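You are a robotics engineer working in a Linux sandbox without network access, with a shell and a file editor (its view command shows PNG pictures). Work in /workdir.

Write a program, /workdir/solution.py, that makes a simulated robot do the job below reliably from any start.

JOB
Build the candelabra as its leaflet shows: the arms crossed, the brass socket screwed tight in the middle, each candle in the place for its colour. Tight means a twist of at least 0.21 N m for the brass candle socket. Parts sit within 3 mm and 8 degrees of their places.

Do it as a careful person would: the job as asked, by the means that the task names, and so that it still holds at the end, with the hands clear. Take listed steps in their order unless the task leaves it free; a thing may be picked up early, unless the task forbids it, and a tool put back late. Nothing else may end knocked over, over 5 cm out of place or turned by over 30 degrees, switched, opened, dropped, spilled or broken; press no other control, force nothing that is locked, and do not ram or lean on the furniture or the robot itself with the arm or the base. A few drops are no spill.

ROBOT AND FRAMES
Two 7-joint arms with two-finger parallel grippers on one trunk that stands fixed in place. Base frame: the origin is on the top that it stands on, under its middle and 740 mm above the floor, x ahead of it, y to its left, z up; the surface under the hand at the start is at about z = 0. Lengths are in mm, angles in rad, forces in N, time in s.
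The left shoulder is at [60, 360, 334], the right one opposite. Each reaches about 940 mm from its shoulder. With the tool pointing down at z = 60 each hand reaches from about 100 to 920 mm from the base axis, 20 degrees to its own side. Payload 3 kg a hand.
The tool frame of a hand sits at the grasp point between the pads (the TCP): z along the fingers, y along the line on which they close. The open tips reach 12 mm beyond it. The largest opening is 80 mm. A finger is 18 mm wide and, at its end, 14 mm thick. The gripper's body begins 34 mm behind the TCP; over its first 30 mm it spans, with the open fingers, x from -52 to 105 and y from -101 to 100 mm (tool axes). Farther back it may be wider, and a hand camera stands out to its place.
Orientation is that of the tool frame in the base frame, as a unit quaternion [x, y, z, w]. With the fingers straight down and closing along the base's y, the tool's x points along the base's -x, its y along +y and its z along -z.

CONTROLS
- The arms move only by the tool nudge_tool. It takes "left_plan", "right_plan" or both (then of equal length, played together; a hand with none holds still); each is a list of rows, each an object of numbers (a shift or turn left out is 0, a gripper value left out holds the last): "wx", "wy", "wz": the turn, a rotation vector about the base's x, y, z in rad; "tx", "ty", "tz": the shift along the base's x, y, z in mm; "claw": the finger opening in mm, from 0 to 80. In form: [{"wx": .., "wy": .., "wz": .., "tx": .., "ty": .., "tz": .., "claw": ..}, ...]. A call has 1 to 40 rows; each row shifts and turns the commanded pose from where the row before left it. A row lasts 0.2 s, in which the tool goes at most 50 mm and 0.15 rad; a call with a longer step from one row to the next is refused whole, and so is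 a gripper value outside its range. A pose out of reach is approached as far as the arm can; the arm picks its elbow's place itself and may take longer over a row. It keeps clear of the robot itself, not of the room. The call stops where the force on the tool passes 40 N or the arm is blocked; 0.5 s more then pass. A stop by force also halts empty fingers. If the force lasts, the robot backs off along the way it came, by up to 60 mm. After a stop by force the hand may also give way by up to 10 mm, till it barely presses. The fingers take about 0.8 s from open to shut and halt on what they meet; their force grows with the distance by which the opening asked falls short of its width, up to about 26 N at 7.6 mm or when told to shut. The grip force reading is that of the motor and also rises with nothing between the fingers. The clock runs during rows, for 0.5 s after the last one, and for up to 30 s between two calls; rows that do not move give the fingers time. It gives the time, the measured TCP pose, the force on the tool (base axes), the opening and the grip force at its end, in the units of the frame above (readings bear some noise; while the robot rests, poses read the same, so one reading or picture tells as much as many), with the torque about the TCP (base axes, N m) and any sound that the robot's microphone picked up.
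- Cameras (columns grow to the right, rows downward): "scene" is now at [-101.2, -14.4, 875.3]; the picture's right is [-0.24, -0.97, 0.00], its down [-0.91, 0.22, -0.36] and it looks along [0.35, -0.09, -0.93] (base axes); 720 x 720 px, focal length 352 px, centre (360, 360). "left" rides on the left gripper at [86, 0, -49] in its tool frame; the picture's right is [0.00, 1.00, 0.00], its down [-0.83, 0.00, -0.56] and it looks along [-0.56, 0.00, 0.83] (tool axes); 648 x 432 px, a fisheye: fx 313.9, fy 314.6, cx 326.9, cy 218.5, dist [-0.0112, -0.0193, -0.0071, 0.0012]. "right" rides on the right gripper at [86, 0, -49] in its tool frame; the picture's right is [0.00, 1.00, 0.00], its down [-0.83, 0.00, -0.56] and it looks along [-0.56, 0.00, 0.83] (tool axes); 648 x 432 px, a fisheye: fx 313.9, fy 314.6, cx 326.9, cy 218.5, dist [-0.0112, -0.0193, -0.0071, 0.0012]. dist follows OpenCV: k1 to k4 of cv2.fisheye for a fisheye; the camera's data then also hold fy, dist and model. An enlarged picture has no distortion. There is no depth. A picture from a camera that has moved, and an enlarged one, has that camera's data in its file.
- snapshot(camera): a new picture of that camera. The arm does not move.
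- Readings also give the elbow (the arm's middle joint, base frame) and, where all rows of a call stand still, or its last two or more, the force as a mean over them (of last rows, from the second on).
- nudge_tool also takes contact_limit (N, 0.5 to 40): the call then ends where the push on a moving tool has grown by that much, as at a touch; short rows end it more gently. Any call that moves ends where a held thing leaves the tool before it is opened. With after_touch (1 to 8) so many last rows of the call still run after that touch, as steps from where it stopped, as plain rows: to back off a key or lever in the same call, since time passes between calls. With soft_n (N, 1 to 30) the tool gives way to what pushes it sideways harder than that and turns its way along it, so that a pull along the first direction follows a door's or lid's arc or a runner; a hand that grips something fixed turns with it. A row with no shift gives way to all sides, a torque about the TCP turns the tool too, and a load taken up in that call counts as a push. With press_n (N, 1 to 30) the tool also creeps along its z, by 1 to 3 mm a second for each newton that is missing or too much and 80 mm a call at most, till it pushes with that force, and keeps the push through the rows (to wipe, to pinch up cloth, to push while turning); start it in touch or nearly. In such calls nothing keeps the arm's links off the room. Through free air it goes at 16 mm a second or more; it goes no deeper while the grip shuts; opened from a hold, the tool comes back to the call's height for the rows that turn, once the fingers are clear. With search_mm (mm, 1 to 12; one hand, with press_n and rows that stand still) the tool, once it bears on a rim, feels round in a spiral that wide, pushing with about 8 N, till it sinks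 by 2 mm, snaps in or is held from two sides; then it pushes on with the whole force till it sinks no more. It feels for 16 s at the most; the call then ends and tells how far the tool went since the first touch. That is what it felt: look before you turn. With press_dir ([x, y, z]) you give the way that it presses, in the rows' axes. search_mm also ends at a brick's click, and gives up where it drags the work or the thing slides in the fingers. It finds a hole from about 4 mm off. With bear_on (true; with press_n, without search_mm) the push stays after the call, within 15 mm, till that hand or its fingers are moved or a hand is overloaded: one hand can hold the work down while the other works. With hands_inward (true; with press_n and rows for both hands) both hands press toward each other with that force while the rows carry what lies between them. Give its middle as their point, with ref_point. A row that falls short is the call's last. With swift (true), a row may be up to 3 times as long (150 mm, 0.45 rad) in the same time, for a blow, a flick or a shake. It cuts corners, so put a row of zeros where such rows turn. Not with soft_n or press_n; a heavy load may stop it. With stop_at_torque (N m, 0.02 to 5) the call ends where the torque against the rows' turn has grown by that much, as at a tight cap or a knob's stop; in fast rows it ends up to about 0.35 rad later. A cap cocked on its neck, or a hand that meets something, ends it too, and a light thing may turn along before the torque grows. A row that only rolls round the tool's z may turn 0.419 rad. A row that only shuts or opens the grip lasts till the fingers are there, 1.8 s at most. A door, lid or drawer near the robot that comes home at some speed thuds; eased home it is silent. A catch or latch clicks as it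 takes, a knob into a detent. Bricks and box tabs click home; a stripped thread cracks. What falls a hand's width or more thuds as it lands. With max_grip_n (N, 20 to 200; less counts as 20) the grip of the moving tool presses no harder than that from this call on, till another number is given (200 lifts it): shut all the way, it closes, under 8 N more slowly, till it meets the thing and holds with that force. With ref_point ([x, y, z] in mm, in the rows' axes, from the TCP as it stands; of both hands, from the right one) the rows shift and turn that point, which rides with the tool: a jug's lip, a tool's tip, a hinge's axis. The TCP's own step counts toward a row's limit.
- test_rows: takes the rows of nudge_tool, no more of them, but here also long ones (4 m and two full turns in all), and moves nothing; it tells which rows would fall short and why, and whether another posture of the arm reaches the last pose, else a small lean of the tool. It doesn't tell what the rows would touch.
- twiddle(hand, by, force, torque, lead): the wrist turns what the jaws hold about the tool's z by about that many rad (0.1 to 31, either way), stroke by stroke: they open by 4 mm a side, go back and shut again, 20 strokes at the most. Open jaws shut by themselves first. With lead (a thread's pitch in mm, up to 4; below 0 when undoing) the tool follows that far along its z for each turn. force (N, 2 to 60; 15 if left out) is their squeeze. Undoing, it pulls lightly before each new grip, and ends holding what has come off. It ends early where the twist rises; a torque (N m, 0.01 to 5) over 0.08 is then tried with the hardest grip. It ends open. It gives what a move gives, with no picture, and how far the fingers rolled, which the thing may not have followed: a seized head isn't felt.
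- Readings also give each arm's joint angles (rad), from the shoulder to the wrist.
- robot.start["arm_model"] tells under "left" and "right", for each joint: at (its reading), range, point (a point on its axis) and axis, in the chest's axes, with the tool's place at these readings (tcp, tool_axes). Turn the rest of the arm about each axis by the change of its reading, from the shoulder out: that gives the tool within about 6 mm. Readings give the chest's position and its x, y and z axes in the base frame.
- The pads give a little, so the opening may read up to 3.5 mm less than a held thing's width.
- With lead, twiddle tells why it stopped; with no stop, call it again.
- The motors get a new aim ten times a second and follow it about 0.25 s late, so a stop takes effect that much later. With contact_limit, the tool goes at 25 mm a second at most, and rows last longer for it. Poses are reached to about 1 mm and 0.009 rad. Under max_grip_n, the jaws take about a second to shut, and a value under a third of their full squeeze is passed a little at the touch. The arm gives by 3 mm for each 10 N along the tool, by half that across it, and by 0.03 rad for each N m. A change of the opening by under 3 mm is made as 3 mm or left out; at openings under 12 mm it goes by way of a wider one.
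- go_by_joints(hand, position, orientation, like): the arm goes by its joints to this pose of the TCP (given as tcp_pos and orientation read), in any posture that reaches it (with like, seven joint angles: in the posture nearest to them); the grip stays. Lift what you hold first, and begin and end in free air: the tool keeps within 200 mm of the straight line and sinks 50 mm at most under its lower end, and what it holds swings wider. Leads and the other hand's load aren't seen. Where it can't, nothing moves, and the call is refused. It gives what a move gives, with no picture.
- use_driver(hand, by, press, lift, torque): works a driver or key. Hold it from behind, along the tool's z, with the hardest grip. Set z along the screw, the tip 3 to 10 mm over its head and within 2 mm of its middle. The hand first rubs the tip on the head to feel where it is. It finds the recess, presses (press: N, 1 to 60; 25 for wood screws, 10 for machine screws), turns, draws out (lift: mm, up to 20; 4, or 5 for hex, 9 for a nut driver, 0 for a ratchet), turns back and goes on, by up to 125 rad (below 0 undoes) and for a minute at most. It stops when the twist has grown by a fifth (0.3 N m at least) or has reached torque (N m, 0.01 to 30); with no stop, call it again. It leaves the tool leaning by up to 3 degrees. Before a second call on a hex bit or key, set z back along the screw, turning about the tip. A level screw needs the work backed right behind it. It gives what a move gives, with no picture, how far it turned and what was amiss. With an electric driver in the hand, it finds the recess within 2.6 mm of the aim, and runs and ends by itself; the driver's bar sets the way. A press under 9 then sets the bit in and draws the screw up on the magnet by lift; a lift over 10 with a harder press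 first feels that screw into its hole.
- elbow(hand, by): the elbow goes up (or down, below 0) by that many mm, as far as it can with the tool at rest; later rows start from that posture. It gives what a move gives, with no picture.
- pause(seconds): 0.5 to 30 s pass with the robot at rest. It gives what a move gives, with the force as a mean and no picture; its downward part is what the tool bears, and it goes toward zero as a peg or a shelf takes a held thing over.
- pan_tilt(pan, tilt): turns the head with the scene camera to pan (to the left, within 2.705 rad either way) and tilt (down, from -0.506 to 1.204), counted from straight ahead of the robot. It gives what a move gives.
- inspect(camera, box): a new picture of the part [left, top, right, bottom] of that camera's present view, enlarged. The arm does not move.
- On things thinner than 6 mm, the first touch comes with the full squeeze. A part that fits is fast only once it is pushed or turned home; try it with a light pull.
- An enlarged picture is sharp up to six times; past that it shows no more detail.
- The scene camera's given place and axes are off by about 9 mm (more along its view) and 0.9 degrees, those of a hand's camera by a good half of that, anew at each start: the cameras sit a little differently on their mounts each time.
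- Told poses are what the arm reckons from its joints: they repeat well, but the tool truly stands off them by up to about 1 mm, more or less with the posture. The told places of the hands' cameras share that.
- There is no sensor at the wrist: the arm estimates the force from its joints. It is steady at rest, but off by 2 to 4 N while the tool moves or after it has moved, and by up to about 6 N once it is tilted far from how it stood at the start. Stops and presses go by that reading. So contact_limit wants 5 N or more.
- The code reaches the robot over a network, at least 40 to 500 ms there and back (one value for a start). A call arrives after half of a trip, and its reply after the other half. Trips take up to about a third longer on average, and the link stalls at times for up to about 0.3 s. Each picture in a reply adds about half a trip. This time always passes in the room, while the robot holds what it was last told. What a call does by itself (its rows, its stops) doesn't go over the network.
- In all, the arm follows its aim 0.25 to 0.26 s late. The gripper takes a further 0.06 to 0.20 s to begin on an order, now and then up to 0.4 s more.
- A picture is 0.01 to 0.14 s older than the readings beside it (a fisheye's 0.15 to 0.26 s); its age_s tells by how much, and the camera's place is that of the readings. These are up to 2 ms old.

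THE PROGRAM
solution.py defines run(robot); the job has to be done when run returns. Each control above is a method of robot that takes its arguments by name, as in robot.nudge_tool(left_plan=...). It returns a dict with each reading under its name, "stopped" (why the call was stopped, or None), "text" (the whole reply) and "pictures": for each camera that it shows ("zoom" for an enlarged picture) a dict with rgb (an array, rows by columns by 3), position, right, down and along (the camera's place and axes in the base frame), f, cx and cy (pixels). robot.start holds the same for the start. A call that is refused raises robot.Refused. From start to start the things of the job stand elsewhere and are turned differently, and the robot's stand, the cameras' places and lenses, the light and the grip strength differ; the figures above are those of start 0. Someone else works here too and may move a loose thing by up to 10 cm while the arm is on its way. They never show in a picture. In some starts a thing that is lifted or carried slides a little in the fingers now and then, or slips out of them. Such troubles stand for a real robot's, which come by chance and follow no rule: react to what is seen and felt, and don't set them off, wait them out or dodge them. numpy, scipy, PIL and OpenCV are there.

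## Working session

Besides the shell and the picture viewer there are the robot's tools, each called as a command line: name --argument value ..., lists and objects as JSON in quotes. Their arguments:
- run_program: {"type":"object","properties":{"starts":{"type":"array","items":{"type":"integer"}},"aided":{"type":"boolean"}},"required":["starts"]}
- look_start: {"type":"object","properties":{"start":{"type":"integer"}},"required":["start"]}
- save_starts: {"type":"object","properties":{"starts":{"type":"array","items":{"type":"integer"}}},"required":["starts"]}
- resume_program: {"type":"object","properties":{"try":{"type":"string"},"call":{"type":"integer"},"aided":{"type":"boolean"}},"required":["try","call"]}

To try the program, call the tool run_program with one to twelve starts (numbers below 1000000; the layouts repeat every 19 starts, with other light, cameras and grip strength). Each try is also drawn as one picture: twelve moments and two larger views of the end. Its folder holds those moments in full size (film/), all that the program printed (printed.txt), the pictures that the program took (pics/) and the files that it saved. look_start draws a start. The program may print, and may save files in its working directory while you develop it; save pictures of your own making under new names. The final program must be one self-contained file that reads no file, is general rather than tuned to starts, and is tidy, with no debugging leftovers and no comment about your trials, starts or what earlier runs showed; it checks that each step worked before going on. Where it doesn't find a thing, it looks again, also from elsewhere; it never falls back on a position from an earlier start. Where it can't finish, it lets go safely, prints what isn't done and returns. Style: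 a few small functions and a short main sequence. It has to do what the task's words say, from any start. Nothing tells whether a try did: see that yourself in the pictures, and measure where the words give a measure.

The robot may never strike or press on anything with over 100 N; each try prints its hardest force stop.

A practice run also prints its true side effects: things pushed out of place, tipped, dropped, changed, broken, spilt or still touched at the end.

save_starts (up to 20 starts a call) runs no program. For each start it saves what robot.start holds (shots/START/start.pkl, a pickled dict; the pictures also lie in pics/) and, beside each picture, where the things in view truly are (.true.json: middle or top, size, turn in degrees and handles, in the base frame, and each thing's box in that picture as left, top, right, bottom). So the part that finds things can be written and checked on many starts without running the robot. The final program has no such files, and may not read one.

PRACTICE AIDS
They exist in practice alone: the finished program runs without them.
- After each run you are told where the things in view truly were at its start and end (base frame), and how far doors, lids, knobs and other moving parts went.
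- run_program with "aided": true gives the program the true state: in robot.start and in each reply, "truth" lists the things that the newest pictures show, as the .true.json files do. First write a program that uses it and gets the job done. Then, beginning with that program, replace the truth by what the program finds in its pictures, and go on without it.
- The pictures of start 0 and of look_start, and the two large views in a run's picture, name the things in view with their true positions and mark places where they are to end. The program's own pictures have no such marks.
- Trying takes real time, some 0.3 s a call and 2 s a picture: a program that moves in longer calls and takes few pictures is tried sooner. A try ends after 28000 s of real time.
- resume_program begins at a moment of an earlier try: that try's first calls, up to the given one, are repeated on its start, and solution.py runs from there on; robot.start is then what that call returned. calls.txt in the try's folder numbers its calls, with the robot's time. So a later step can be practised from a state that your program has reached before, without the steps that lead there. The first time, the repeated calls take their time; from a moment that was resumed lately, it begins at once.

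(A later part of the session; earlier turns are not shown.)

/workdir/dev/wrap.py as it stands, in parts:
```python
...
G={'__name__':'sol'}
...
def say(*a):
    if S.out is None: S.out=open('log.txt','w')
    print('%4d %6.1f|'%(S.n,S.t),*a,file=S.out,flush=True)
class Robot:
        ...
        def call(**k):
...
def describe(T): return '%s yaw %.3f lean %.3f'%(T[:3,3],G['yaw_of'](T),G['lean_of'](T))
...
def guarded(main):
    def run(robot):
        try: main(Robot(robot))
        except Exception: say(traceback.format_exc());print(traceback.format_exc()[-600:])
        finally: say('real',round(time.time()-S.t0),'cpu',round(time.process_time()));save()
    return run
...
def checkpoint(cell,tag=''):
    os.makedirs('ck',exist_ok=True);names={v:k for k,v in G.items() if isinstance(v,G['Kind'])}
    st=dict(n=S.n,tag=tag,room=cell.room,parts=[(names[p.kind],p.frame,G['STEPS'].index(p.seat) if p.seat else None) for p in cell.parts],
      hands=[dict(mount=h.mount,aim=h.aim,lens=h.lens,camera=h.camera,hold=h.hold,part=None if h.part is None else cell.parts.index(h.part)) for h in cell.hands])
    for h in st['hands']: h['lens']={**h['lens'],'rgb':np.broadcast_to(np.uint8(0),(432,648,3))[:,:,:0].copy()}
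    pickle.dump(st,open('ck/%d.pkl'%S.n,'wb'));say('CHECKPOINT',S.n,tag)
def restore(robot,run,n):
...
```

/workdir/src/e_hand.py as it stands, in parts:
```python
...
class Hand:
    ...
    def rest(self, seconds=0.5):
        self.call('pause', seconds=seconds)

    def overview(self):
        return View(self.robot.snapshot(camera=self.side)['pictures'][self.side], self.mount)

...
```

```bash
cd /workdir; cat src/e_hand.py src/f_parts.py
```

```text
# ---------------------------------------------------------------- a hand

class Hand:
    """One arm with its gripper and its camera."""

    def __init__(self, robot, side):
        self.robot, self.side = robot, side
        self.shoulder = SHOULDER * (1, -SIDES[side], 1)
        self.read(robot.start)
        self.aim = self.tool
        self.lens = robot.start['pictures'][side]
        self.camera = inv(self.tool) @ View(self.lens, np.eye(4)).told
        self.mount = np.eye(4)
        self.part = self.hold = None

    def read(self, reply):
        at, turned, self.joints, self.force, self.torque, self.gap = (
            np.array(reply['%s_%s' % (self.side, name)]) for name in
            ('tcp_pos', 'orientation', 'joint angles', 'ft_force', 'wrist_torque', 'finger_gap'))
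        self.tool = pose(at, Rotation.from_quat(turned).as_matrix())

    def call(self, control, **arguments):
        try:
            reply = getattr(self.robot, control)(**arguments)
        except self.robot.Refused as refusal:
            raise Refusal('%s was refused: %s' % (control, refusal))
        self.read(reply)
        if reply['stopped']:
            self.aim = self.tool
        if self.part and self.gap < self.part.kind.width - 9:
            name, self.part = self.part.kind.name, None
            raise Setback('the %s slipped out of the fingers' % name)
        return reply

    def nudge(self, rows, **options):
        return self.call('nudge_tool', **{self.side + '_plan': rows}, **options)['stopped']

    def follow(self, poses, step=25, rest=0, **options):
        """Goes straight from pose to pose, step mm a row. Tells whether it came through without a stop."""
        rows = []
        for goal in poses:
            way, self.aim = difference(self.aim, goal), goal
            count = int(min(max(norm(way[:3]) / step, norm(way[3:]) / 0.12) + 1, 36))
            rows += [dict(zip(('tx', 'ty', 'tz', 'wx', 'wy', 'wz'), map(float, way / count)))] * count
        rows += [{'tx': 0}] * rest
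        return not any(self.nudge(rows[n:n + 40], **options) for n in range(0, len(rows), 40))

    def glide(self, goal, step=25, rest=0, **options):
        return self.follow([goal], step, rest, **options)

    def swing(self, start, end, goal=None):
        """Goes by the joints, in stages so short that the tool keeps near the straight line."""
        poses = forward(self.side, np.linspace(start, end, 15))[0]
        path, goal = poses[:, :3, 3], poses[-1] if goal is None else goal
        if norm(path - np.linspace(path[0], path[-1], 15), axis=1).max() > 150 or path[:, 2].min() < path[[0, -1], 2].min() - 35:
            self.swing(start, (start + end) / 2)
            return self.swing((start + end) / 2, end, goal)
        try:
            through = not self.call('go_by_joints', hand=self.side, position=goal[:3, 3].tolist(), like=end.tolist(),
                                    orientation=Rotation.from_matrix(goal[:3, :3]).as_quat().tolist())['stopped']
        except Refusal:
            through = self.follow([*poses[2:-1:2], goal], 35)
        if not through or norm(self.tool - goal) > 10:
            self.aim = self.tool
            raise Setback('the %s arm did not get through' % self.side)
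        self.aim = goal

    def jaws(self, opening, **options):
        self.nudge([{'claw': float(np.clip(opening, 0, 80))}], **options)

    def rest(self, seconds=0.5):
        self.call('pause', seconds=seconds)

    def overview(self):
        return View(self.robot.snapshot(camera=self.side)['pictures'][self.side], self.mount)

    def look(self, point, radius):
        """An enlarged view of the ball around a point."""
        lens = View(self.lens, self.mount)
        local = carry(lens.frame @ inv(self.tool @ self.camera @ self.mount), point)
        half = np.clip(radius * lens.pixels_per_mm(local), 54, 200)
        x, y = np.clip(lens.project(local), half, np.array(lens.rgb.shape[1::-1]) - half)
        reply = self.robot.inspect(camera=self.side, box=[int(x - half), int(y - half), int(x + half), int(y + half)])
        return View(reply['pictures']['zoom'], self.mount)

    def load(self):
        """The fingers and what they hold, as balls in the tool frame."""
        return np.vstack([fingers(self.gap)] + ([placed(self.hold, self.part.kind.balls)] if self.part else []))

    def body(self, joints=None):
        tool, arm = forward(self.side, self.joints if joints is None else joints)
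        return np.vstack([arm, np.r_[self.shoulder, 125], placed(tool, np.vstack([PALM, self.load()]))])

    def heading_to(self, point):
        return np.arctan2(*(point - self.shoulder)[1::-1])

    def parked(self):
        return norm(self.tool - forward(self.side, PARKED)[0]) < 15
# ---------------------------------------------------------------- the parts and the leaflet's steps

@dataclass(eq=False)
class Kind:
    name: str
    shape: object
    balls: np.ndarray
    height: float
    width: float        # between the fingers
    grip: float         # height on the part of the pads' middle
    tint: tuple         # shares of red, green and blue
    keyed: bool = False


@dataclass(eq=False)
class Part:
    kind: Kind
    frame: np.ndarray
    seat: object = None

    def balls(self):
        return placed(self.frame, self.kind.balls)

    def middle(self):
        return carry(self.frame, (0, 0, self.kind.height / 2))


@dataclass(eq=False)
class Seat:
    """A part's place in the frame of the foot, and the peg or cup that takes it."""
    kind: Kind
    place: np.ndarray
    peg: object
    peg_place: np.ndarray
    entry: float        # height of the peg's top over the place
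    drop: float = 0.0   # how far the part has to slide by itself, since the peg would meet the palm


SILVER, BRASS, WOOD = (0.34, 0.33, 0.33), (0.44, 0.36, 0.2), (0.47, 0.29, 0.24)


def post(low, high, radius, count):
    return chain((0, 0, low), (0, 0, high), radius, count)


def arm_kind(name, reach):
    ends = [(x, 0, z, radius) for x in (-reach, reach) for z, radius in ((4, 13), (19, 6))]
    balls = np.vstack([chain((-reach, 0, 4), (reach, 0, 4), 7, reach // 6), ends, [(0, 0, 2, 14)]])
    return Kind(name, arm_shape(reach), balls, 9, 28, 11, SILVER, True)


def candle_kind(colour, tint):
    return Kind(colour + ' candle', TAPER, post(8, 86, 11, 8), 90, 21, 67, tint)


FOOT = Kind('foot', Compound((BASE, 0), (STEM, 0)),
            np.vstack([post(35, 128, 6.5, 13), [(0, 0, 5, 26)], np.insert(ring(38, 0)[0][::6], 3, 19, 1)]), 134, 9, 106, SILVER, True)
LONG_BEAD = Kind('long bead', bead_shape(10.55, 12.95, 34), post(10, 24, 14, 3), 34, 26, 21, WOOD)
ROUND_BEAD = Kind('round bead', bead_shape(10.12, 16.41, 26), post(13, 13, 17, 1), 26, 33, 15, WOOD)
LONG_ARM, SHORT_ARM = arm_kind('long arm', 100), arm_kind('short arm', 68)
COLLAR = Kind('brass collar', RING, post(6, 6, 13.5, 1), 12, 24, 11, BRASS)
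PAN = Kind('drip pan', DISH, np.insert(ring(15, 3)[0][::8], 3, 10, 1), 9, 46, 11, SILVER)
BRASS_SOCKET = Kind('brass socket', socket_shape(15, 11.85), post(10, 29, 17, 3), 40, 30, 26, BRASS)
SILVER_SOCKET = Kind('silver socket', socket_shape(13.75, 11.85), post(10, 29, 16, 3), 40, 27.5, 26, SILVER)
CANDLES = RED, CREAM, ORANGE = (candle_kind('red', (0.62, 0.16, 0.22)), candle_kind('cream', (0.37, 0.35, 0.28)),
                                candle_kind('orange', (0.6, 0.28, 0.12)))
RACK = Kind('rack', Block(230, 48, 0, 26), np.vstack([chain((-104, y, 13), (104, y, 13), 16, 13) for y in (-12, 12)]), 26, 48, 13, (0.42, 0.32, 0.26), True)


def leaflet_steps():
    """The seats in the leaflet's order. The long arm lies along x and the short one along y."""
    steps, z, palm = [], 29.5, 33
    for kind in (LONG_BEAD, LONG_ARM, ROUND_BEAD, SHORT_ARM, COLLAR, PAN, BRASS_SOCKET):
        place = upright((0, 0, z), np.pi / 2 * (kind is SHORT_ARM))
        steps.append(Seat(kind, place, FOOT.shape, np.eye(4), FOOT.height - z, max(FOOT.height - z - kind.grip - palm, 0)))
        z += 3 if kind is PAN else kind.height
    arms = [(steps[1].place, 100), (steps[3].place, 68)]
    ends = [place @ pose((x, 0, 0)) for place, reach in arms for x in (reach, -reach)]
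    steps += [Seat(PAN, raised(end, 9), ARM_END, end, 16) for end in ends]
    steps += [Seat(SILVER_SOCKET, raised(end, 12), Compound((DISH, 0), (PIN, 0)), raised(end, 9), 13) for end in ends]
    sockets = [(RED, steps[6]), (CREAM, steps[-2]), (CREAM, steps[-1]), (ORANGE, steps[-4]), (ORANGE, steps[-3])]
    return steps + [Seat(kind, raised(cup.place, 18), cup.kind.shape, cup.place, 22) for kind, cup in sockets]


STEPS = leaflet_steps()
KINDS = list(dict.fromkeys([FOOT, RACK] + [seat.kind for seat in STEPS]))
```

```bash
cd /workdir; cat src/g_cell.py src/h_work.py
```

```text
# ---------------------------------------------------------------- planning moves

HEADINGS = np.arange(24) * np.pi / 12
HOVER = 50
NOTHING = np.zeros((0, 4))


class Cell:
    """The two hands and what is known to stand on the table."""

    def __init__(self, robot):
        self.hands = [Hand(robot, side) for side in SIDES]
        self.room = np.vstack([TRUNK, chain((560, -760, 150), (560, 760, 150), 150, 28), (600 + FAR, 0, 0, FAR)])
        self.parts = []
        self.chance = np.random.default_rng(0)
        self.setbacks = 0

    @property
    def foot(self):
        return next((part for part in self.parts if part.kind is FOOT), None)

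    def put_foot(self, frame):
        """Notes where the foot stands, with all that is seated on it."""
        frame = upright(frame[:3, 3] * (1, 1, 0), yaw_of(frame))
        change = frame @ inv(self.foot.frame)
        for part in self.parts:
            if part.seat or part.kind is FOOT:
                part.frame = change @ part.frame

    def loose(self, kind):
        return [part for part in self.parts if part.kind is kind and not part.seat]

    def missing(self):
        needed = Counter([FOOT, RACK] + [seat.kind for seat in STEPS])
        return list((needed - Counter(part.kind for part in self.parts)).elements())

    def ready_first(self):
        return sorted(self.hands, key=Hand.parked)

    def other(self, hand):
        return self.hands[hand is self.hands[0]]

    def things(self, *without):
        """The balls of the room and of the parts on the table."""
        return np.vstack([self.room] + [part.balls() for part in self.parts if part not in without])

    def obstacles(self, hand, *without):
        """What stands in a hand's way while the other arm is parked."""
        return np.vstack([self.things(hand.part, *without), self.other(hand).body(PARKED)])


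def travel(cell, hand, q, goal=None):
    """Parks the other arm and takes this one to a posture."""
    other = cell.other(hand)
    for mover, end, tool in ((other, PARKED, None), (hand, q, goal)):
        if mover is hand or not other.parked():
            obstacles = np.vstack([TABLE, cell.things(mover.part), cell.other(mover).body()])
            way = route(mover.side, mover.joints, end, obstacles, mover.load())
            for n in range(1, len(way)):
                mover.swing(way[n - 1], way[n], tool if n == len(way) - 1 else None)


def visit(cell, hand, tool):
    """Takes a hand to a pose in free air, if it can get there."""
    obstacles = np.vstack([TABLE, cell.obstacles(hand)])
    q = posture(hand.side, tool, obstacles, hand.joints)[0]
    if q is None or clearance(placed(tool, np.vstack([PALM, hand.load()])), obstacles) < 15:
        return False
    travel(cell, hand, q, tool)
    hand.rest()
    return True


class Reach:
    """Rates tool poses that a hand comes down to from a hover, among given obstacles."""

    def __init__(self, cell, hand, obstacles, gap, hover, touched=TABLE):
        self.cell, self.hand, self.obstacles, self.hover = cell, hand, obstacles, hover
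        self.body, self.touched, self.known = np.vstack([PALM, fingers(gap)]), touched, {}

    def __call__(self, tool):
        key = (np.round(tool, 2) + 0.0).tobytes()
            self.known[key] = self.rate(tool)

    def rate(self, tool):
        """The cost of a tool pose, and the posture for the hover."""
        side, way = self.hand.side, np.array([raised(tool, z) for z in np.linspace(0, self.hover, 4)])
        room = clearance(placed(way, self.body), self.obstacles).min()
        if min(room, clearance(placed(tool, PALM), self.touched)) < 3:
            return np.inf, None
        obstacles = np.vstack([TABLE, self.obstacles])
        low, low_strain = posture(side, tool, obstacles)
        high, high_strain = (None, np.inf) if low is None else posture(side, way[-1], obstacles, low)
        if high is None or abs(high - low).max() > 0.9:
            return np.inf, None
        whim = self.cell.setbacks * self.cell.chance.random()
        return max(low_strain, high_strain) + 0.12 * max(25 - room, 0) + 0.05 * abs(high - self.hand.joints).max() + whim, high


def grasps(part, tilts):
    """Tool poses that hold a part by its sides, with the finger tips off the table."""
    kind, axis = part.kind, part.frame[:3, 2]
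    if kind.keyed:
        slants = np.arange(4) * np.pi / 2 if kind is FOOT else [end + off for end in (0, np.pi) for off in (-0.5, -0.25, 0, 0.25, 0.5)]
        headings = yaw_of(part.frame) + np.array(slants)
    else:
        headings = HEADINGS if abs(axis[2]) > 0.8 else np.arctan2(axis[1], axis[0]) + np.array([0, np.pi])
    for heading, tilt in product(headings, tilts):
        pads = carry(part.frame, (0, 0, kind.grip))
        pads[2] = max(pads[2], 9 * (np.cos(tilt) + abs(np.sin(tilt))) + 1.8)
        yield pose(pads, pointing(heading, tilt)) @ pose((0, 0, -3))


def poses_of(kind, frame):
    """The poses in which a part fills the same place."""
    return [frame @ upright((0, 0, 0), yaw) for yaw in ((0, np.pi) if kind.keyed else HEADINGS)]


def seat_reach(cell, hand, seat, obstacles):
    axis = (cell.foot.frame @ seat.place)[:2, 3]
    beside = obstacles[norm(obstacles[:, :2] - axis, axis=1) > 17]
    return Reach(cell, hand, beside, seat.kind.width + 12, seat.entry - seat.drop + 75)


@dataclass
class Move:
    cost: float
    hand: Hand
    part: Part
    grasp: np.ndarray       # the tool in the frame of the part
    pick: np.ndarray        # posture over the part
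    goal: np.ndarray        # the part's pose when it is let go
    put: np.ndarray         # posture over the goal


def picks(cell, hand, part, tilts, extra=NOTHING):
    """The ways in which a hand can get hold of a part: cost, grasp and the posture over it."""
    if hand.part is part:
        return [(0, inv(hand.hold), hand.joints)]
    if hand.part or cell.other(hand).part:
        return []
    reach = Reach(cell, hand, np.vstack([cell.obstacles(hand, part), extra]), part.kind.width + 16, HOVER, np.vstack([TABLE, part.balls()]))
    rated = [(*reach(tool), inv(part.frame) @ tool) for tool in grasps(part, tilts)]
    return [(cost + 0.4 * hand.parked(), grasp, over) for cost, over, grasp in rated if over is not None]


def moves(part, ways, goals, put):
    """The moves that join one of the ways to pick a part with one of its goals."""
    for (pick_cost, grasp, over_part), goal in product(ways, goals):
        put_cost, over_goal = put(goal @ grasp)
        if over_goal is not None:
            yield Move(pick_cost + put_cost + 0.15 * abs(over_goal - over_part).max(), put.hand, part, grasp, over_part, goal, over_goal)


def cheapest(found):
    return min(found, key=lambda move: move.cost, default=None)


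def plan_seating(cell, parts, seat, extra=NOTHING):
    """The best way to take one of the parts straight from above and seat it, or None."""
    goals = poses_of(seat.kind, raised(cell.foot.frame @ seat.place, seat.drop))
    found = []
    for hand in cell.hands:
        put = seat_reach(cell, hand, seat, np.vstack([cell.obstacles(hand), extra]))
        for part in parts:
            if lean_of(part.frame) < 0.3:
                found += moves(part, picks(cell, hand, part, [0], extra), goals, put)
    return cheapest(found)


def finished(foot):
    """The balls of the whole candelabra on a foot."""
    return np.vstack([placed(foot, FOOT.balls)] + [placed(foot @ seat.place, seat.kind.balls) for seat in STEPS])


def free_spots(cell, part):
    """A few places on the table with much room around them, the nearer the better."""
    spots = np.c_[grid((180, 400), 20) + (370, 0)]
    obstacles = np.vstack([cell.things(part)] + ([] if part is cell.foot else [finished(cell.foot.frame)]))
    obstacles = obstacles[obstacles[:, 2] - obstacles[:, 3] < 250]
    gaps = cdist(spots, obstacles[:, :2]) - obstacles[:, 3]
    size = (norm(part.kind.balls[:, :2], axis=1) + part.kind.balls[:, 3]).max()
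    tall = obstacles[:, 2] + obstacles[:, 3] > 55
    merit = np.minimum(gaps.min(1) - size, 50) + np.minimum(gaps[:, tall].min(1), 220 if part is cell.foot else 130) / 2
    merit -= 0.03 * norm(spots - part.frame[:2, 3], axis=1)
    merit -= 0.5 * np.maximum(320 - cdist(spots, [(60, 360), (60, -360)]).min(1), 0)
    merit[gaps.min(1) < size + 12] = -np.inf
    for _ in range(4):
        best = merit.argmax()
        if merit[best] > -np.inf:
            yield np.r_[spots[best], 0]
        merit[norm(spots - spots[best], axis=1) < 90] = -np.inf


def plan_setting_aside(cell, part):
    """The best way to stand a part on a free spot; failing that, to lay it there for another go."""
    kind = part.kind
    ways = {hand: picks(cell, hand, part, (0, 0.25, 0.5, -0.25, -0.5, -0.7)) for hand in cell.hands}
    for lying, spot in product((False, True), list(free_spots(cell, part))):
        frame = pose(spot + (0, 0, kind.width / 2), about(1, np.pi / 2)) if lying else pose(spot)
        goals = [pose(frame[:3, 3], about(2, yaw) @ frame[:3, :3]) for yaw in HEADINGS]
        found = []
        for hand in cell.hands:
            found += moves(part, ways[hand], goals, Reach(cell, hand, cell.obstacles(hand, part), kind.width + 16, HOVER))
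        if found:
            return cheapest(found)
    raise Setback('no way to take hold of the ' + kind.name)
# ---------------------------------------------------------------- handling the parts

def measure(shape, frame, view, reach, slack, yaws=(0,), step=0.7):
    """Fits a shape near the frame where it is expected. Reach is how far to search along each axis."""
    frames = [pose(frame[:3, 3], about(2, yaw) @ frame[:3, :3]) for yaw in yaws]
    return fit(shape, frames, view, grid(reach, step), slack, blur_mm=0.6 * step)


def locate(hand, part):
    """Looks closely at a part and corrects its pose."""
    kind = part.kind
    centre = carry(part.frame, (0, 0, max(kind.height - 30, kind.height / 2)))
    view = hand.look(centre, 42)
    turns = kind.keyed or abs(part.frame[2, 2]) < 0.8
    frame, seen = measure(kind.shape, part.frame, view, (13, 13, 0), (3, 3, 0.5, 0, 0, 0.1 * turns), (-0.08, 0, 0.08) if turns else (0,))
    if seen < 0.45:
        raise Setback('the %s is not where it was' % kind.name)
    part.frame = frame


def take(cell, move):
    hand, part = move.hand, move.part
    if hand.part:
        return
    if abs(hand.gap - part.kind.width - 16) > 3:
        hand.jaws(part.kind.width + 16)
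    travel(cell, hand, move.pick, raised(part.frame @ move.grasp, HOVER))
    hand.rest()
    locate(hand, part)
    tool = part.frame @ move.grasp
    if not (hand.glide(raised(tool, 22)) and hand.glide(tool, 5, contact_limit=10)):
        raise Setback('the fingers met something beside the ' + part.kind.name)
    hand.jaws(0)
    if abs(hand.gap + 1 - part.kind.width) > 3.5:
        hand.jaws(part.kind.width + 16)
        raise Setback('the fingers missed the ' + part.kind.name)
    hand.part, hand.hold = part, inv(hand.tool) @ part.frame
    hand.glide(raised(tool, 45), 12)


def measure_hold(hand, view):
    """Finds how the held part sits in the fingers."""
    kind, tool = hand.part.kind, view.told @ inv(hand.camera)
    axes, pivot = tool[:3, :3], pose((0, 0, 3))
    frames = [tool @ pivot @ pose(axes=about(1, lean)) @ inv(pivot) @ hand.hold for lean in (0, -0.12, 0.12)]
    offsets = (grid((3, 1, 5), 0.7) + (0, 0, 2)) @ axes.T
    frame, seen = fit(kind.shape, frames, view, offsets, (2, 2, 2, 0.01, 0.05, 0.05 * kind.keyed), axes)
    if seen < 0.3:
        raise Setback('the %s does not sit well in the fingers' % kind.name)
    hand.hold = inv(tool) @ frame


def measure_peg(cell, hand, seat, goal):
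    """Looks at the peg from two heights and at the held part. Gives the part's place."""
    peg = cell.foot.frame @ seat.peg_place
    top = (cell.foot.frame @ raised(seat.place, seat.entry))[:3, 3]
    on_stem = seat.peg is FOOT.shape
    hand.rest(0.8)
    far = hand.look(top - (0, 0, 75), 80) if on_stem else hand.look(top - (0, 0, 10), 40)
    slack = (2, 2, 0.6, 0.002, 0.002, 0.05 * on_stem)
    found, seen = measure(seat.peg, peg, far, (11, 11, 0), slack)
    if seen < 0.25:
        raise Setback('the place for the %s is not where it was' % seat.kind.name)
    shift = (found - peg)[:3, 3] * (1, 1, 0)
    hand.glide(shifted(raised(goal, seat.entry - seat.drop + 28), shift) @ inv(hand.hold), rest=3)
    measure_hold(hand, hand.look(carry(hand.tool @ hand.hold, (0, 0, hand.part.kind.height / 2)), 34))
    near = hand.look(top + shift - (0, 0, 8), 18 if on_stem else 28)
    found, seen = refine(seat.peg, found, [far, near], slack)
    tip = carry(found @ inv(seat.peg_place) @ seat.place, (0, 0, seat.entry))
    return upright(tip - (0, 0, seat.entry), yaw_of(goal) + difference(peg, found)[5])


def line_up(hand, tool):
    """Goes to a tool pose and takes out what the joints' friction leaves."""
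    hand.glide(tool, 12, rest=1)
    for _ in range(3):
        miss = (tool - hand.tool)[:3, 3] * (1, 1, 0)
        if norm(miss) < 0.3:
            break
        hand.glide(shifted(hand.aim, miss), rest=1)


def let_go(hand):
    hand.jaws(hand.part.kind.width + 12)
    hand.part.frame = hand.tool @ hand.hold
    hand.part = None


def put_on(cell, move, seat):
    hand, part = move.hand, move.part
    travel(cell, hand, move.put, raised(move.goal @ move.grasp, seat.entry - seat.drop + 75))
    place = measure_peg(cell, hand, seat, move.goal)
    if not part.kind.keyed:
        place = upright(place[:3, 3], yaw_of(hand.tool @ hand.hold))
    line_up(hand, raised(place, seat.entry + 2.5) @ inv(hand.hold))
    hand.glide(raised(hand.aim, seat.drop - seat.entry - 2), 2.5, contact_limit=7)
    if part.kind is BRASS_SOCKET:
        return place
    let_go(hand)
    hand.glide(raised(hand.aim, seat.entry - seat.drop + 30), 15, rest=1)
    part.frame = place
    view = hand.look(carry(place, (0, 0, max(part.kind.height - 30, part.kind.height / 2))), 42)
    part.frame, seen = measure(part.kind.shape, place, view, (1.4, 1.4, 8), (0.3, 0.3, 3, 0.03, 0.03, 0.05 * part.kind.keyed))
    part.seat = seat


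def set_aside(cell, part):
    move = plan_setting_aside(cell, part)
    hand = move.hand
    take(cell, move)
    tool = move.goal @ move.grasp
    travel(cell, hand, move.put, raised(tool, HOVER))
    hand.glide(raised(tool, 12))
    hand.glide(raised(tool, -1), 2.5, contact_limit=6)
    let_go(hand)
    part.frame = move.goal
    hand.glide(raised(tool, HOVER), 15)
```

```bash
cd /workdir; cat src/i_survey.py src/j_calibrate.py src/k_main.py dev/wrap.py
```

```text
# ---------------------------------------------------------------- finding the things

def tints(view):
    rgb = cv2.GaussianBlur(view.rgb.astype(np.float32), (0, 0), 0.8) + 3
    return rgb / rgb.sum(2, keepdims=True)


def bare_table(view):
    """Marks the pixels that have the tint of the table top."""
    pixels, tint = view.project(grid((130, 400, 0), 10) + (270, 0, 0)), tints(view)
    x, y = pixels[view.shows(pixels)].astype(int).T
    return norm(tint - np.median(tint[y, x], 0), axis=2) < 0.075


def tint_within(view, polygon):
    """The tint of what stands out from the table inside an outline."""
    inside = cv2.fillConvexPoly(np.zeros(view.rgb.shape[:2], np.uint8), polygon.astype(np.int32), 1) > 0
    thing = inside & ~bare_table(view)
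    return np.median(tints(view)[thing if thing.sum() > 0.2 * inside.sum() else inside], 0)


def hull(pixels):
    return cv2.convexHull(pixels.astype(np.float32))[:, 0]


def outline(view, kind, frame):
    return hull(view.project(carry(frame, kind.shape.edges(carry(inv(frame), view.eye))[0])))


def box_centre(points):
    return (points.min(0) + points.max(0)) / 2


def paint(mask, view, balls, value):
    for ball in balls:
        radius = ball[3] * view.pixels_per_mm(ball[:3])
        cv2.circle(mask, tuple(map(int, view.project(ball[:3]))), int(radius + 1), value, -1)


def blobs(cell, hand, view):
    """Outlines of what stands on the table, well in view, and is not known yet."""
    mask = (~bare_table(view)).astype(np.uint8)
    for part in cell.parts:
        paint(mask, view, part.balls() + (0, 0, 0, 3), 0)
    paint(mask, view, placed(view.told @ inv(hand.camera), np.vstack([hand.load(), PALM[:13]])) + (0, 0, 0, 2), 1)
    count, labels = cv2.connectedComponents(cv2.morphologyEx(mask, cv2.MORPH_CLOSE, np.ones((3, 3))))
    for label in range(1, count):
        pixels = np.argwhere(labels == label)[:, ::-1]
        points = view.on_level(hull(pixels), 15)
        steep = unit(view.eye - box_centre(points))[2] > 0.76
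        if len(pixels) > 50 and view.shows(pixels).all() and steep and cdist(points, points).max() < 380:
            yield hull(pixels)


def stances(kind):
    """The poses about the origin in which a kind of part can rest on the table."""
    size = np.ptp(kind.balls[:, :3], axis=0).max() + kind.width
    yield [upright((0, 0, 0), yaw) for yaw in (np.arange(0, np.pi, 5 / size) if kind.keyed and kind is not FOOT else [0])]
    if not kind.keyed and kind is not PAN:
        lying = pose((-kind.height / 2, 0, kind.width / 2), about(1, np.pi / 2))
        yield [upright((0, 0, 0), yaw) @ lying for yaw in np.arange(0, 2 * np.pi, 9 / size)]


def guesses(view, blob, kind):
    """The poses of a kind of part in which its outline is much like the blob."""
    rated, level, area = [], min(kind.height / 2, 30), cv2.contourArea(blob)
    middle = view.on_level(box_centre(blob), level)
    for frames in stances(kind):
        for frame in frames:
            frame = shifted(frame, middle * (1, 1, 0))
            shape = outline(view, kind, frame)
            if not 0.3 < area / cv2.contourArea(shape) < 3.5:
                break
            common = cv2.intersectConvexConvex(blob, shape + box_centre(blob) - box_centre(shape))[0]
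            rated.append((common / (area + cv2.contourArea(shape) - common),
                          shifted(frame, middle - view.on_level(box_centre(shape), level))))
    best = max([likeness for likeness, _ in rated] + [0.5])
    return [frame for likeness, frame in rated if likeness > best - 0.15]


def identify(hand, overview, blob, kinds):
    """Enlarges a blob and tells which part it is, if any."""
    points, tint = overview.on_level(blob, 15), tint_within(overview, blob)
    size = cdist(points, points).max()
    view, best, part, reach = None, 0.33, None, 10 + 0.06 * size
    for kind in kinds:
        unlike = norm(tint - kind.tint)
        frames = guesses(overview, blob, kind) if unlike < 0.13 else []
        if frames:
            view = view or hand.look(box_centre(points), size / 2 + 20)
            frame, seen = fit(kind.shape, frames, view, grid((reach, reach, 0), reach / 11), (3, 3, 4, 0, 0, 0.1), blur_mm=reach / 15)
            if seen - 2 * unlike > best:
                level = kind.width / 2 * (lean_of(frame) > 1)
                best, part = seen - 2 * unlike, Part(kind, pose(view.on_level(view.project(frame[:3, 3]), level), frame[:3, :3]))
    return part


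def candles_in(hand, overview, rack):
    """Finds the candles in the rack's holes and tells them by the tints at their tops."""
    view = hand.look(carry(rack.frame, (0, 0, 50)), 135)
    for x in np.arange(-2, 3) * 46:
        frame, seen = measure(TAPER, rack.frame @ pose((x, 0, 5)), view, (2, 2, 0), (1, 1, 0.5, 0, 0, 0))
        tint = tint_within(overview, hull(overview.project(carry(frame, ring(7, 80)[0]))))
        kind = min(CANDLES, key=lambda kind: norm(tint - kind.tint))
        if seen > 0.2 and norm(tint - kind.tint) < 0.1:
            yield Part(kind, frame)


def scan(cell, hand, kinds):
    """Adds the parts of these kinds that the hand's camera shows and that are still missing."""
    view = hand.overview()
    for blob in list(blobs(cell, hand, view)):
        found = identify(hand, view, blob, kinds)
        for part in [found, *candles_in(hand, view, found)] if found and found.kind is RACK else [found]:
            if part and part.kind in cell.missing():
                cell.parts.append(part)


def vantages(cell, hands, targets):
    """Takes the hands in turn to poses from which they look down on the targets."""
    for off, hand in product((0, 1.1, -1.1), hands):
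        for target in targets(hand):
            camera = pose(axes=pointing(hand.heading_to(target) + off, -0.35)) @ hand.camera
            if visit(cell, hand, pose(target - 460 * camera[:3, 2], camera[:3, :3]) @ inv(hand.camera)):
                yield hand


def whole_table(hand):
    return np.array([(400, 200, 0), (330, 500, 0), (180, 130, 0)]) * (1, SIDES[hand.side], 1)


def survey(cell, kinds):
    """Looks over the table till no part of these kinds is missing."""
    for hand in vantages(cell, cell.ready_first(), whole_table):
        scan(cell, hand, kinds)
        if not set(kinds) & set(cell.missing()):
            return
    raise Setback('could not find: ' + ', '.join(kind.name for kind in cell.missing() if kind in kinds))


def find_leaflet(cell):
    """Finds the leaflet, which leans toward the wall, and makes both obstacles."""
    frames = [upright(at + (480, 0, 0), yaw) for at in grid((120, 480, 0), 60) for yaw in (-0.05, 0, 0.05)]
    for hand in vantages(cell, cell.hands, whole_table):
        view = hand.overview()
        shown = [frame for frame in frames if view.shows(view.project(carry(frame, LEAFLET.lines[0][:60]))).all()]
        frame, seen = fit(LEAFLET, shown or frames, view, grid((32, 32, 0), 4), (10, 10, 1, 0, 0.02, 0.05), blur_mm=3)
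        if seen > 0.7:
            face = [(14, y, -8) + share * SLANT for y in np.linspace(-198, 198, 16) for share in np.linspace(0.05, 0.97, 12)]
            wall = (frame[0, 3] + 175 + FAR, 0, 0, FAR)
            cell.room = np.vstack([TRUNK, wall, placed(frame, np.insert(face, 3, 20, 1))])
            return
    raise Setback('could not find the leaflet')


def track_foot(cell):
    """Finds the foot anew near where it stood."""
    foot = cell.foot
    for hand in vantages(cell, cell.ready_first(), lambda hand: [foot.frame[:3, 3]]):
        frame, seen = measure(BASE, foot.frame, hand.look(foot.frame[:3, 3], 190), (115, 115, 0), (3, 3, 4, 0, 0, 0), step=2.2)
        if seen > 0.3:
            return cell.put_foot(frame)
    raise Setback('could not find the foot')


def orient_foot(cell):
    """Measures how the foot is turned, by its square stem or by the arm on it."""
    foot, armed = cell.foot, STEPS[1] in [part.seat for part in cell.parts]
    shape, place, radius = (LONG_ARM.shape, STEPS[1].place, 120) if armed else (STEM, np.eye(4), 18)
    top = max(part.balls()[:, 2].max() for part in cell.parts if part.seat or part is foot)
    for off, hand in product((0, 0.8, -0.8, 1.6, -1.6), cell.ready_first()):
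        if visit(cell, hand, pose(foot.frame[:3, 3] + (0, 0, top + 55), pointing(hand.heading_to(foot.middle()) + off))):
            view = hand.look(carry(foot.frame, (0, 0, 70 if armed else 125)), radius)
            frame, seen = measure(shape, foot.frame @ place, view, (2.8, 2.8, 0), (1, 1, 0.5, 0, 0, 0.1),
                                  np.arange(-0.8, 0.8, 0.02 if armed else 0.1))
            if seen > 0.3:
                return cell.put_foot(frame)
    raise Setback('could not tell how the foot is turned')
# ---------------------------------------------------------------- calibrating the cameras

def best_mount(hand, foot, sights):
    """The camera's mount and the foot's place that agree best with the sightings of the foot."""
    marks = np.array([(0, 0, 8), (0, 0, 130)])

    def misfit(x):
        errors = [x[:3] / 6, x[3:6] / 0.01, (x[6:] - foot[:2, 3]) / 20]
        for told, sighted in sights:
            seen = carry(sighted, marks)
            miss = carry(inv(told @ pose(x[:3], turn(x[3:6]))), marks + (*x[6:], 0)) - seen
            errors.append((miss - 0.8 * unit(seen) * (miss * unit(seen)).sum(1, keepdims=True)).ravel() / 0.25)
        return np.concatenate(errors)

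    x = least_squares(misfit, np.r_[difference(np.eye(4), hand.mount), foot[:2, 3]], loss='soft_l1', x_scale='jac').x
    return pose(x[:3], turn(x[3:6])), upright((*x[6:], 0), yaw_of(foot))


def calibrate(cell, hand):
    """Looks at the foot from several sides to learn how the camera sits on the hand."""
    foot, sights, shape = cell.foot, [], Compound((BASE, 0), (THREAD, 0))
    stands = [(0, 290, 0), (1.3, 180, 0), (1.2, 225, 70), (-1.2, 225, -50), (-1.3, 180, 0), (0, 180, 0),
              (0.7, 300, 0), (-0.7, 300, 0), (0.6, 190, 0), (-0.6, 190, 0), (2, 200, 0), (-2, 200, 0)]
    for off, height, ahead in stands:
        axes = pointing(hand.heading_to(foot.middle()) + off)
        if len(sights) < 6 and visit(cell, hand, pose(foot.frame[:3, 3] + (0, 0, height) - ahead * axes[:, 0], axes)):
            view, slack = hand.look(foot.middle(), 100), (9, 9, 9, 0.015, 0.015, 0)
            found, _ = fit(shape, [raised(foot.frame, z) for z in (0, -7, 7)], view, grid((28, 28, 0), 1.4), slack, blur_mm=0.9)
            found, seen = refine(shape, found, [view], slack)
            if seen < 0.3 or sights[1:] and norm((found - foot.frame)[:2, 3]) > 6:
                raise Setback('the foot is not where it was')
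            sights.append((view.told, inv(view.frame) @ found))
            hand.mount, foot.frame = best_mount(hand, foot.frame, sights)
    if len(sights) < 4:
        raise Setback('too few sights of the foot')
# ---------------------------------------------------------------- the job

def rise(cell):
    """Takes both hands up and back from where they start."""
    for hand in cell.hands:
        x, y, z = hand.aim[:3, 3]
        hand.glide(pose((min(x, 440), y, max(z, 400)), hand.aim[:3, :3]), 40)


def recover(cell):
    """Lifts the hands clear, puts down what they hold and forgets where the loose parts were."""
    cell.setbacks += 1
    for hand in cell.hands:
        if hand.tool[2, 3] < 220:
            hand.glide(raised(hand.tool, 45), 12)
    track_foot(cell)
    for hand in cell.hands:
        if hand.part:
            set_aside(cell, hand.part)
    cell.parts = [part for part in cell.parts if part.seat or part.kind is FOOT]


def persist(cell, step, *arguments):
    """Does a step, and after a setback takes stock and tries again."""
    cell.setbacks = 0
    for attempt in range(5):
        try:
            if attempt:
                recover(cell)
            return step(cell, *arguments)
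        except Setback as setback:
            print('Setback:', setback)
    raise Setback('gave up after five tries')


def prepare(cell):
    rise(cell)
    find_leaflet(cell)
    survey(cell, [FOOT])
    for hand in reversed(cell.hands):
        persist(cell, calibrate, hand)
    persist(cell, orient_foot)
    find_leaflet(cell)


def fill(cell, seat):
    """Puts a part in its seat; one that lies or stands awkwardly is first stood on a free spot."""
    if cell.missing():
        survey(cell, KINDS)
    for _ in range(3):
        move = plan_seating(cell, cell.loose(seat.kind), seat)
        if move:
            take(cell, move)
            return put_on(cell, move, seat)
        set_aside(cell, cell.loose(seat.kind)[0])
    raise Setback('no way to bring the %s to its place' % seat.kind.name)
"""development wrapper: loads src/, logs calls and fits"""
import glob,time,pickle,os,traceback,numpy as np,cv2
np.set_printoptions(suppress=True,precision=2,linewidth=220)
G={'__name__':'sol'}
import sys,types
mod=types.ModuleType('sol');sys.modules['sol']=mod;G=mod.__dict__
for f in sorted(glob.glob('/workdir/src/*.py')): exec(compile(open(f).read(),f,'exec'),G)
S=types.SimpleNamespace(n=0,t=0,out=None,t0=time.time(),views=0,fits=[])
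def say(*a):
    if S.out is None: S.out=open('log.txt','w')
    print('%4d %6.1f|'%(S.n,S.t),*a,file=S.out,flush=True)
class Robot:
    def __init__(s,robot): s.r=robot;s.start=robot.start;s.Refused=robot.Refused
    def __getattr__(s,name):
        def call(**k):
            side=k.get('hand') or next((h for h in('left','right') if h+'_plan' in k),None) or getattr(s,'last')
            s.__dict__['last']=side
            d={a:(np.round(b,2).tolist() if isinstance(b,(list,float)) else b) for a,b in k.items() if not a.endswith('_plan') and a not in('hand','orientation','like')}
            if side and side+'_plan' in k:
                P=k[side+'_plan'];d['rows']=len(P);d['by']=np.array([sum(r.get(c,0) for r in P) for c in('tx','ty','tz','wx','wy','wz')])
                if any('claw' in r for r in P): d['claw']=[round(r['claw'],1) for r in P if 'claw' in r][-1]
            try: r=getattr(s.r,name)(**k)
            except s.r.Refused as e: S.n+=1;say(name,side,d,'REFUSED',e);raise
            S.n+=1;S.t=r.get('time',S.t)
            for p in (r.get('pictures') or {}).values(): p['n']=S.n
            extra=[l for l in r['text'].split('\n') if l and not l.startswith(('left_','right_','chest','head','time','left joints allow','right joints allow'))]
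            if name in('inspect','snapshot') or name=='pause' and k['seconds']<1: return r
            if 'time' in r and side: say(name[:5],side[0],' '.join('%s=%s'%kv for kv in d.items()),'->',r[side+'_tcp_pos'],'F',r[side+'_ft_force'],'T',r[side+'_wrist_torque'],'gap',r[side+'_finger_gap'],r[side+'_finger_force'],
                ('q %s'%np.array(r[side+'_joint angles'])) if name in('go_by_joints','twiddle') else '',('STOPPED '+str(r['stopped'])) if r['stopped'] else '',' / '.join(extra))
            else: say(name,side,d,' / '.join(extra)[:300])
            return r
        return call
    last=None
V=G['View'];init=V.__init__
def vinit(s,p,m): init(s,p,m);s.n=p.get('n',0);s.picture=p
V.__init__=vinit
def draw(view,shape,frame,name):
    im=view.rgb.copy()
    for u in G['model_edges'](shape,frame,view)[2]: cv2.circle(im,(int(u[0]*16),int(u[1]*16)),20,(0,255,0),-1,cv2.LINE_AA,4)
    cv2.putText(im,'%d %s'%(view.n,name),(5,28),0,.9,(255,255,0),2);os.makedirs('ov',exist_ok=True);S.views+=1
    cv2.imwrite('ov/%04d_%d.jpg'%(view.n,S.views),im[...,::-1])
def describe(T): return '%s yaw %.3f lean %.3f'%(T[:3,3],G['yaw_of'](T),G['lean_of'](T))
def keep(tag,view,**k):
    S.fits.append(dict(tag=tag,pic=view.picture,frame=view.frame,**k))
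def save():
    for f in S.fits:
        p=f['pic']
        if 'jpg' not in p: p['jpg']=cv2.imencode('.jpg',p['rgb'],[1,97,cv2.IMWRITE_JPEG_SAMPLING_FACTOR,cv2.IMWRITE_JPEG_SAMPLING_FACTOR_444])[1]
    for f in S.fits: f['pic']={k:v for k,v in f['pic'].items() if k!='rgb'}
    pickle.dump(S.fits,open('log.pkl','wb'))
def guarded(main):
    def run(robot):
        try: main(Robot(robot))
        except Exception: say(traceback.format_exc());print(traceback.format_exc()[-600:])
        finally: say('real',round(time.time()-S.t0),'cpu',round(time.process_time()));save()
    return run
def trace():
    fit0,refine0=G['fit'],G['refine'];depth=[0]
    names={id(v.shape):k for k,v in G.items() if isinstance(v,G['Kind'])}
    def caller():
        f=sys._getframe(2)
        while f.f_code.co_name in('measure','<listcomp>','<genexpr>'): f=f.f_back
        return f.f_code.co_name
    def fit(shape,frames,view,*a,**k):
        depth[0]+=1;T,s=fit0(shape,frames,view,*a,**k);depth[0]-=1;c=caller();name=names.get(id(shape),'peg');S.best=max(S.best,s) if c=='identify' else 0
        if c not in QUIET:
            say('   fit',c,name,'pic',view.n,describe(T),'moved',T[:3,3]-frames[0][:3,3],'seen %.2f'%s);draw(view,shape,T,'%s %s %.2f'%(c,name,s));keep(c,view,name=name,T=T,guess=frames[0],seen=s)
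        return T,s
    def refine(shape,frame,views,*a,**k):
        T,s=refine0(shape,frame,views,*a,**k)
        if not depth[0]:
            c=caller();name=names.get(id(shape),'peg')
            if c not in QUIET: say('   refine',c,name,describe(T),'moved',T[:3,3]-frame[:3,3],'seen %.2f'%s);draw(views[-1],shape,T,'%s %s %.2f'%(c,name,s));keep(c+'_near',views[-1],name=name,T=T,guess=frame,seen=s)
        return T,s
    G['fit'],G['refine']=fit,refine
QUIET={'identify'}
def _identify(hand,overview,blob,kinds,f=G['identify']):
    p=f(hand,overview,blob,kinds);tint=G['tint_within'](overview,blob)
    say('   blob',overview.on_level(G['box_centre'](blob),15)[:2],tint,p and (p.kind.name,describe(p.frame),'%.2f'%S.best));S.best=0;return p
G['identify']=_identify;S.best=0
def _print(*a): say('PRINT',*a);print(*a)
G['print']=_print
trace()

def checkpoint(cell,tag=''):
    os.makedirs('ck',exist_ok=True);names={v:k for k,v in G.items() if isinstance(v,G['Kind'])}
    st=dict(n=S.n,tag=tag,room=cell.room,parts=[(names[p.kind],p.frame,G['STEPS'].index(p.seat) if p.seat else None) for p in cell.parts],
      hands=[dict(mount=h.mount,aim=h.aim,lens=h.lens,camera=h.camera,hold=h.hold,part=None if h.part is None else cell.parts.index(h.part)) for h in cell.hands])
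    for h in st['hands']: h['lens']={**h['lens'],'rgb':np.broadcast_to(np.uint8(0),(432,648,3))[:,:,:0].copy()}
    pickle.dump(st,open('ck/%d.pkl'%S.n,'wb'));say('CHECKPOINT',S.n,tag)
def restore(robot,run,n):
    st=pickle.load(open(glob.glob('/workdir/runs/%s*/ck/%d.pkl'%(run,n))[0],'rb'));S.n=st['n']
    start=dict(robot.start)
    if 'left_tcp_pos' not in start: start=robot.r.pause(seconds=.5);S.n+=1
    robot.start={**start,'pictures':{s:h['lens'] for s,h in zip(G['SIDES'],st['hands'])}}
    cell=G['Cell'](robot);cell.room=st['room'];cell.parts=[G['Part'](G[k],f,None if s is None else G['STEPS'][s]) for k,f,s in st['parts']]
    for h,d in zip(cell.hands,st['hands']):
        h.__dict__.update(d);h.part=None if d['part'] is None else cell.parts[d['part']]
    return cell

def _tw(view,polygon,f=G['tint_within']):
    t=f(view,polygon)
    if sys._getframe(1).f_code.co_name=='candles_in': say('   tint',t)
    return t
G['tint_within']=_tw
```

```bash
cd /workdir; cat > solution.py <<'EOF'
import sys; sys.path.insert(0,'/workdir/dev')
import wrap; from wrap import say,keep,draw,describe,checkpoint,restore
globals().update({k:v for k,v in wrap.G.items() if not k.startswith('__')})
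def main(robot):
    cell=restore(robot,'013_start0',503)
    hand=[h for h in cell.hands if h.part][0]
    say('hold',describe(hand.tool@hand.hold), hand.joints)
    hand.part=None
    for n in range(4):
        r=hand.call('twiddle',hand=hand.side,by=12,force=15,torque=0.3,lead=1.25)
        say(r['text'])
        say({k:v for k,v in r.items() if k not in('text','pictures') and not k.startswith(('left','right'))})
        hand.rest()
        v=hand.overview()
        if 'twist' in r['text'] and n>0: break
    checkpoint(cell,'screwed')
run=wrap.guarded(main)
EOF
```

```text
(no output)
```

resume_program --try "runs/013_start0" --call 503

```text
start 0: the program ran to its end; ended at 670 s after 12 calls; force stops 0; side effects: none; picture: runs/014_start0/film.png
truly, at the start (base frame, mm): candelabra foot middle [365.0, -228.0, 67.0], turned -72.0 degrees; long wooden bead middle [294.0, 277.0, 17.0], turned -40.0 degrees; long candle arm middle [254.0, 0.0, 13.0], turned -6.0 degrees; round wooden bead middle [251.0, -154.0, 13.0], turned 72.0 degrees; short candle arm middle [567.0, 180.0, 13.0], turned -128.0 degrees; brass collar middle [514.0, -45.0, 6.0], turned -167.0 degrees; drip pan middle [179.0, -148.0, 5.0], turned 23.0 degrees; drip pan middle [204.0, -335.0, 5.0], turned 81.0 degrees; silver candle socket middle [576.0, -143.0, 20.0], turned 11.0 degrees; drip pan middle [285.0, -600.0, 5.0], turned 72.0 degrees; silver candle socket middle [429.0, -392.0, 20.0], turned -42.0 degrees; silver candle socket middle [331.0, -403.0, 20.0], turned 121.0 degrees; drip pan middle [177.0, -228.0, 5.0], turned -89.0 degrees; red dinner candle middle [452.0, 149.0, 50.0], turned -97.0 degrees; cream dinner candle middle [464.0, 240.0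, 50.0], turned -97.0 degrees; cream dinner candle middle [446.0, 104.0, 50.0], turned -97.0 degrees
truly, at the end (base frame, mm): candelabra foot middle [365.0, -228.0, 67.0], turned -72.0 degrees; long wooden bead middle [366.0, -228.0, 47.0], turned -97.0 degrees; long candle arm middle [319.0, 197.0, 13.0], turned -52.0 degrees; round wooden bead middle [366.0, -228.0, 77.0], turned 110.0 degrees; short candle arm middle [365.0, -228.0, 102.0], turned 109.0 degrees; brass collar middle [366.0, -228.0, 105.0], turned 131.0 degrees; drip pan middle [366.0, -228.0, 123.0], turned 29.0 degrees; drip pan middle [204.0, -335.0, 5.0], turned 81.0 degrees; silver candle socket middle [576.0, -143.0, 20.0], turned 11.0 degrees; drip pan middle [285.0, -600.0, 5.0], turned 72.0 degrees; silver candle socket middle [429.0, -392.0, 20.0], turned -42.0 degrees; drip pan middle [86.0, -488.0, 5.0], turned 18.0 degrees; silver candle socket middle [331.0, -403.0, 20.0], turned 121.0 degrees; drip pan middle [177.0, -228.0, 5.0], turned -89.0 degrees; silver candle socket middle [220.0, -441.0, 20.0], turned 13.0 degrees; red dinner candle middle [452.0, 150.0, 50.0], turned -99.0 degrees
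```

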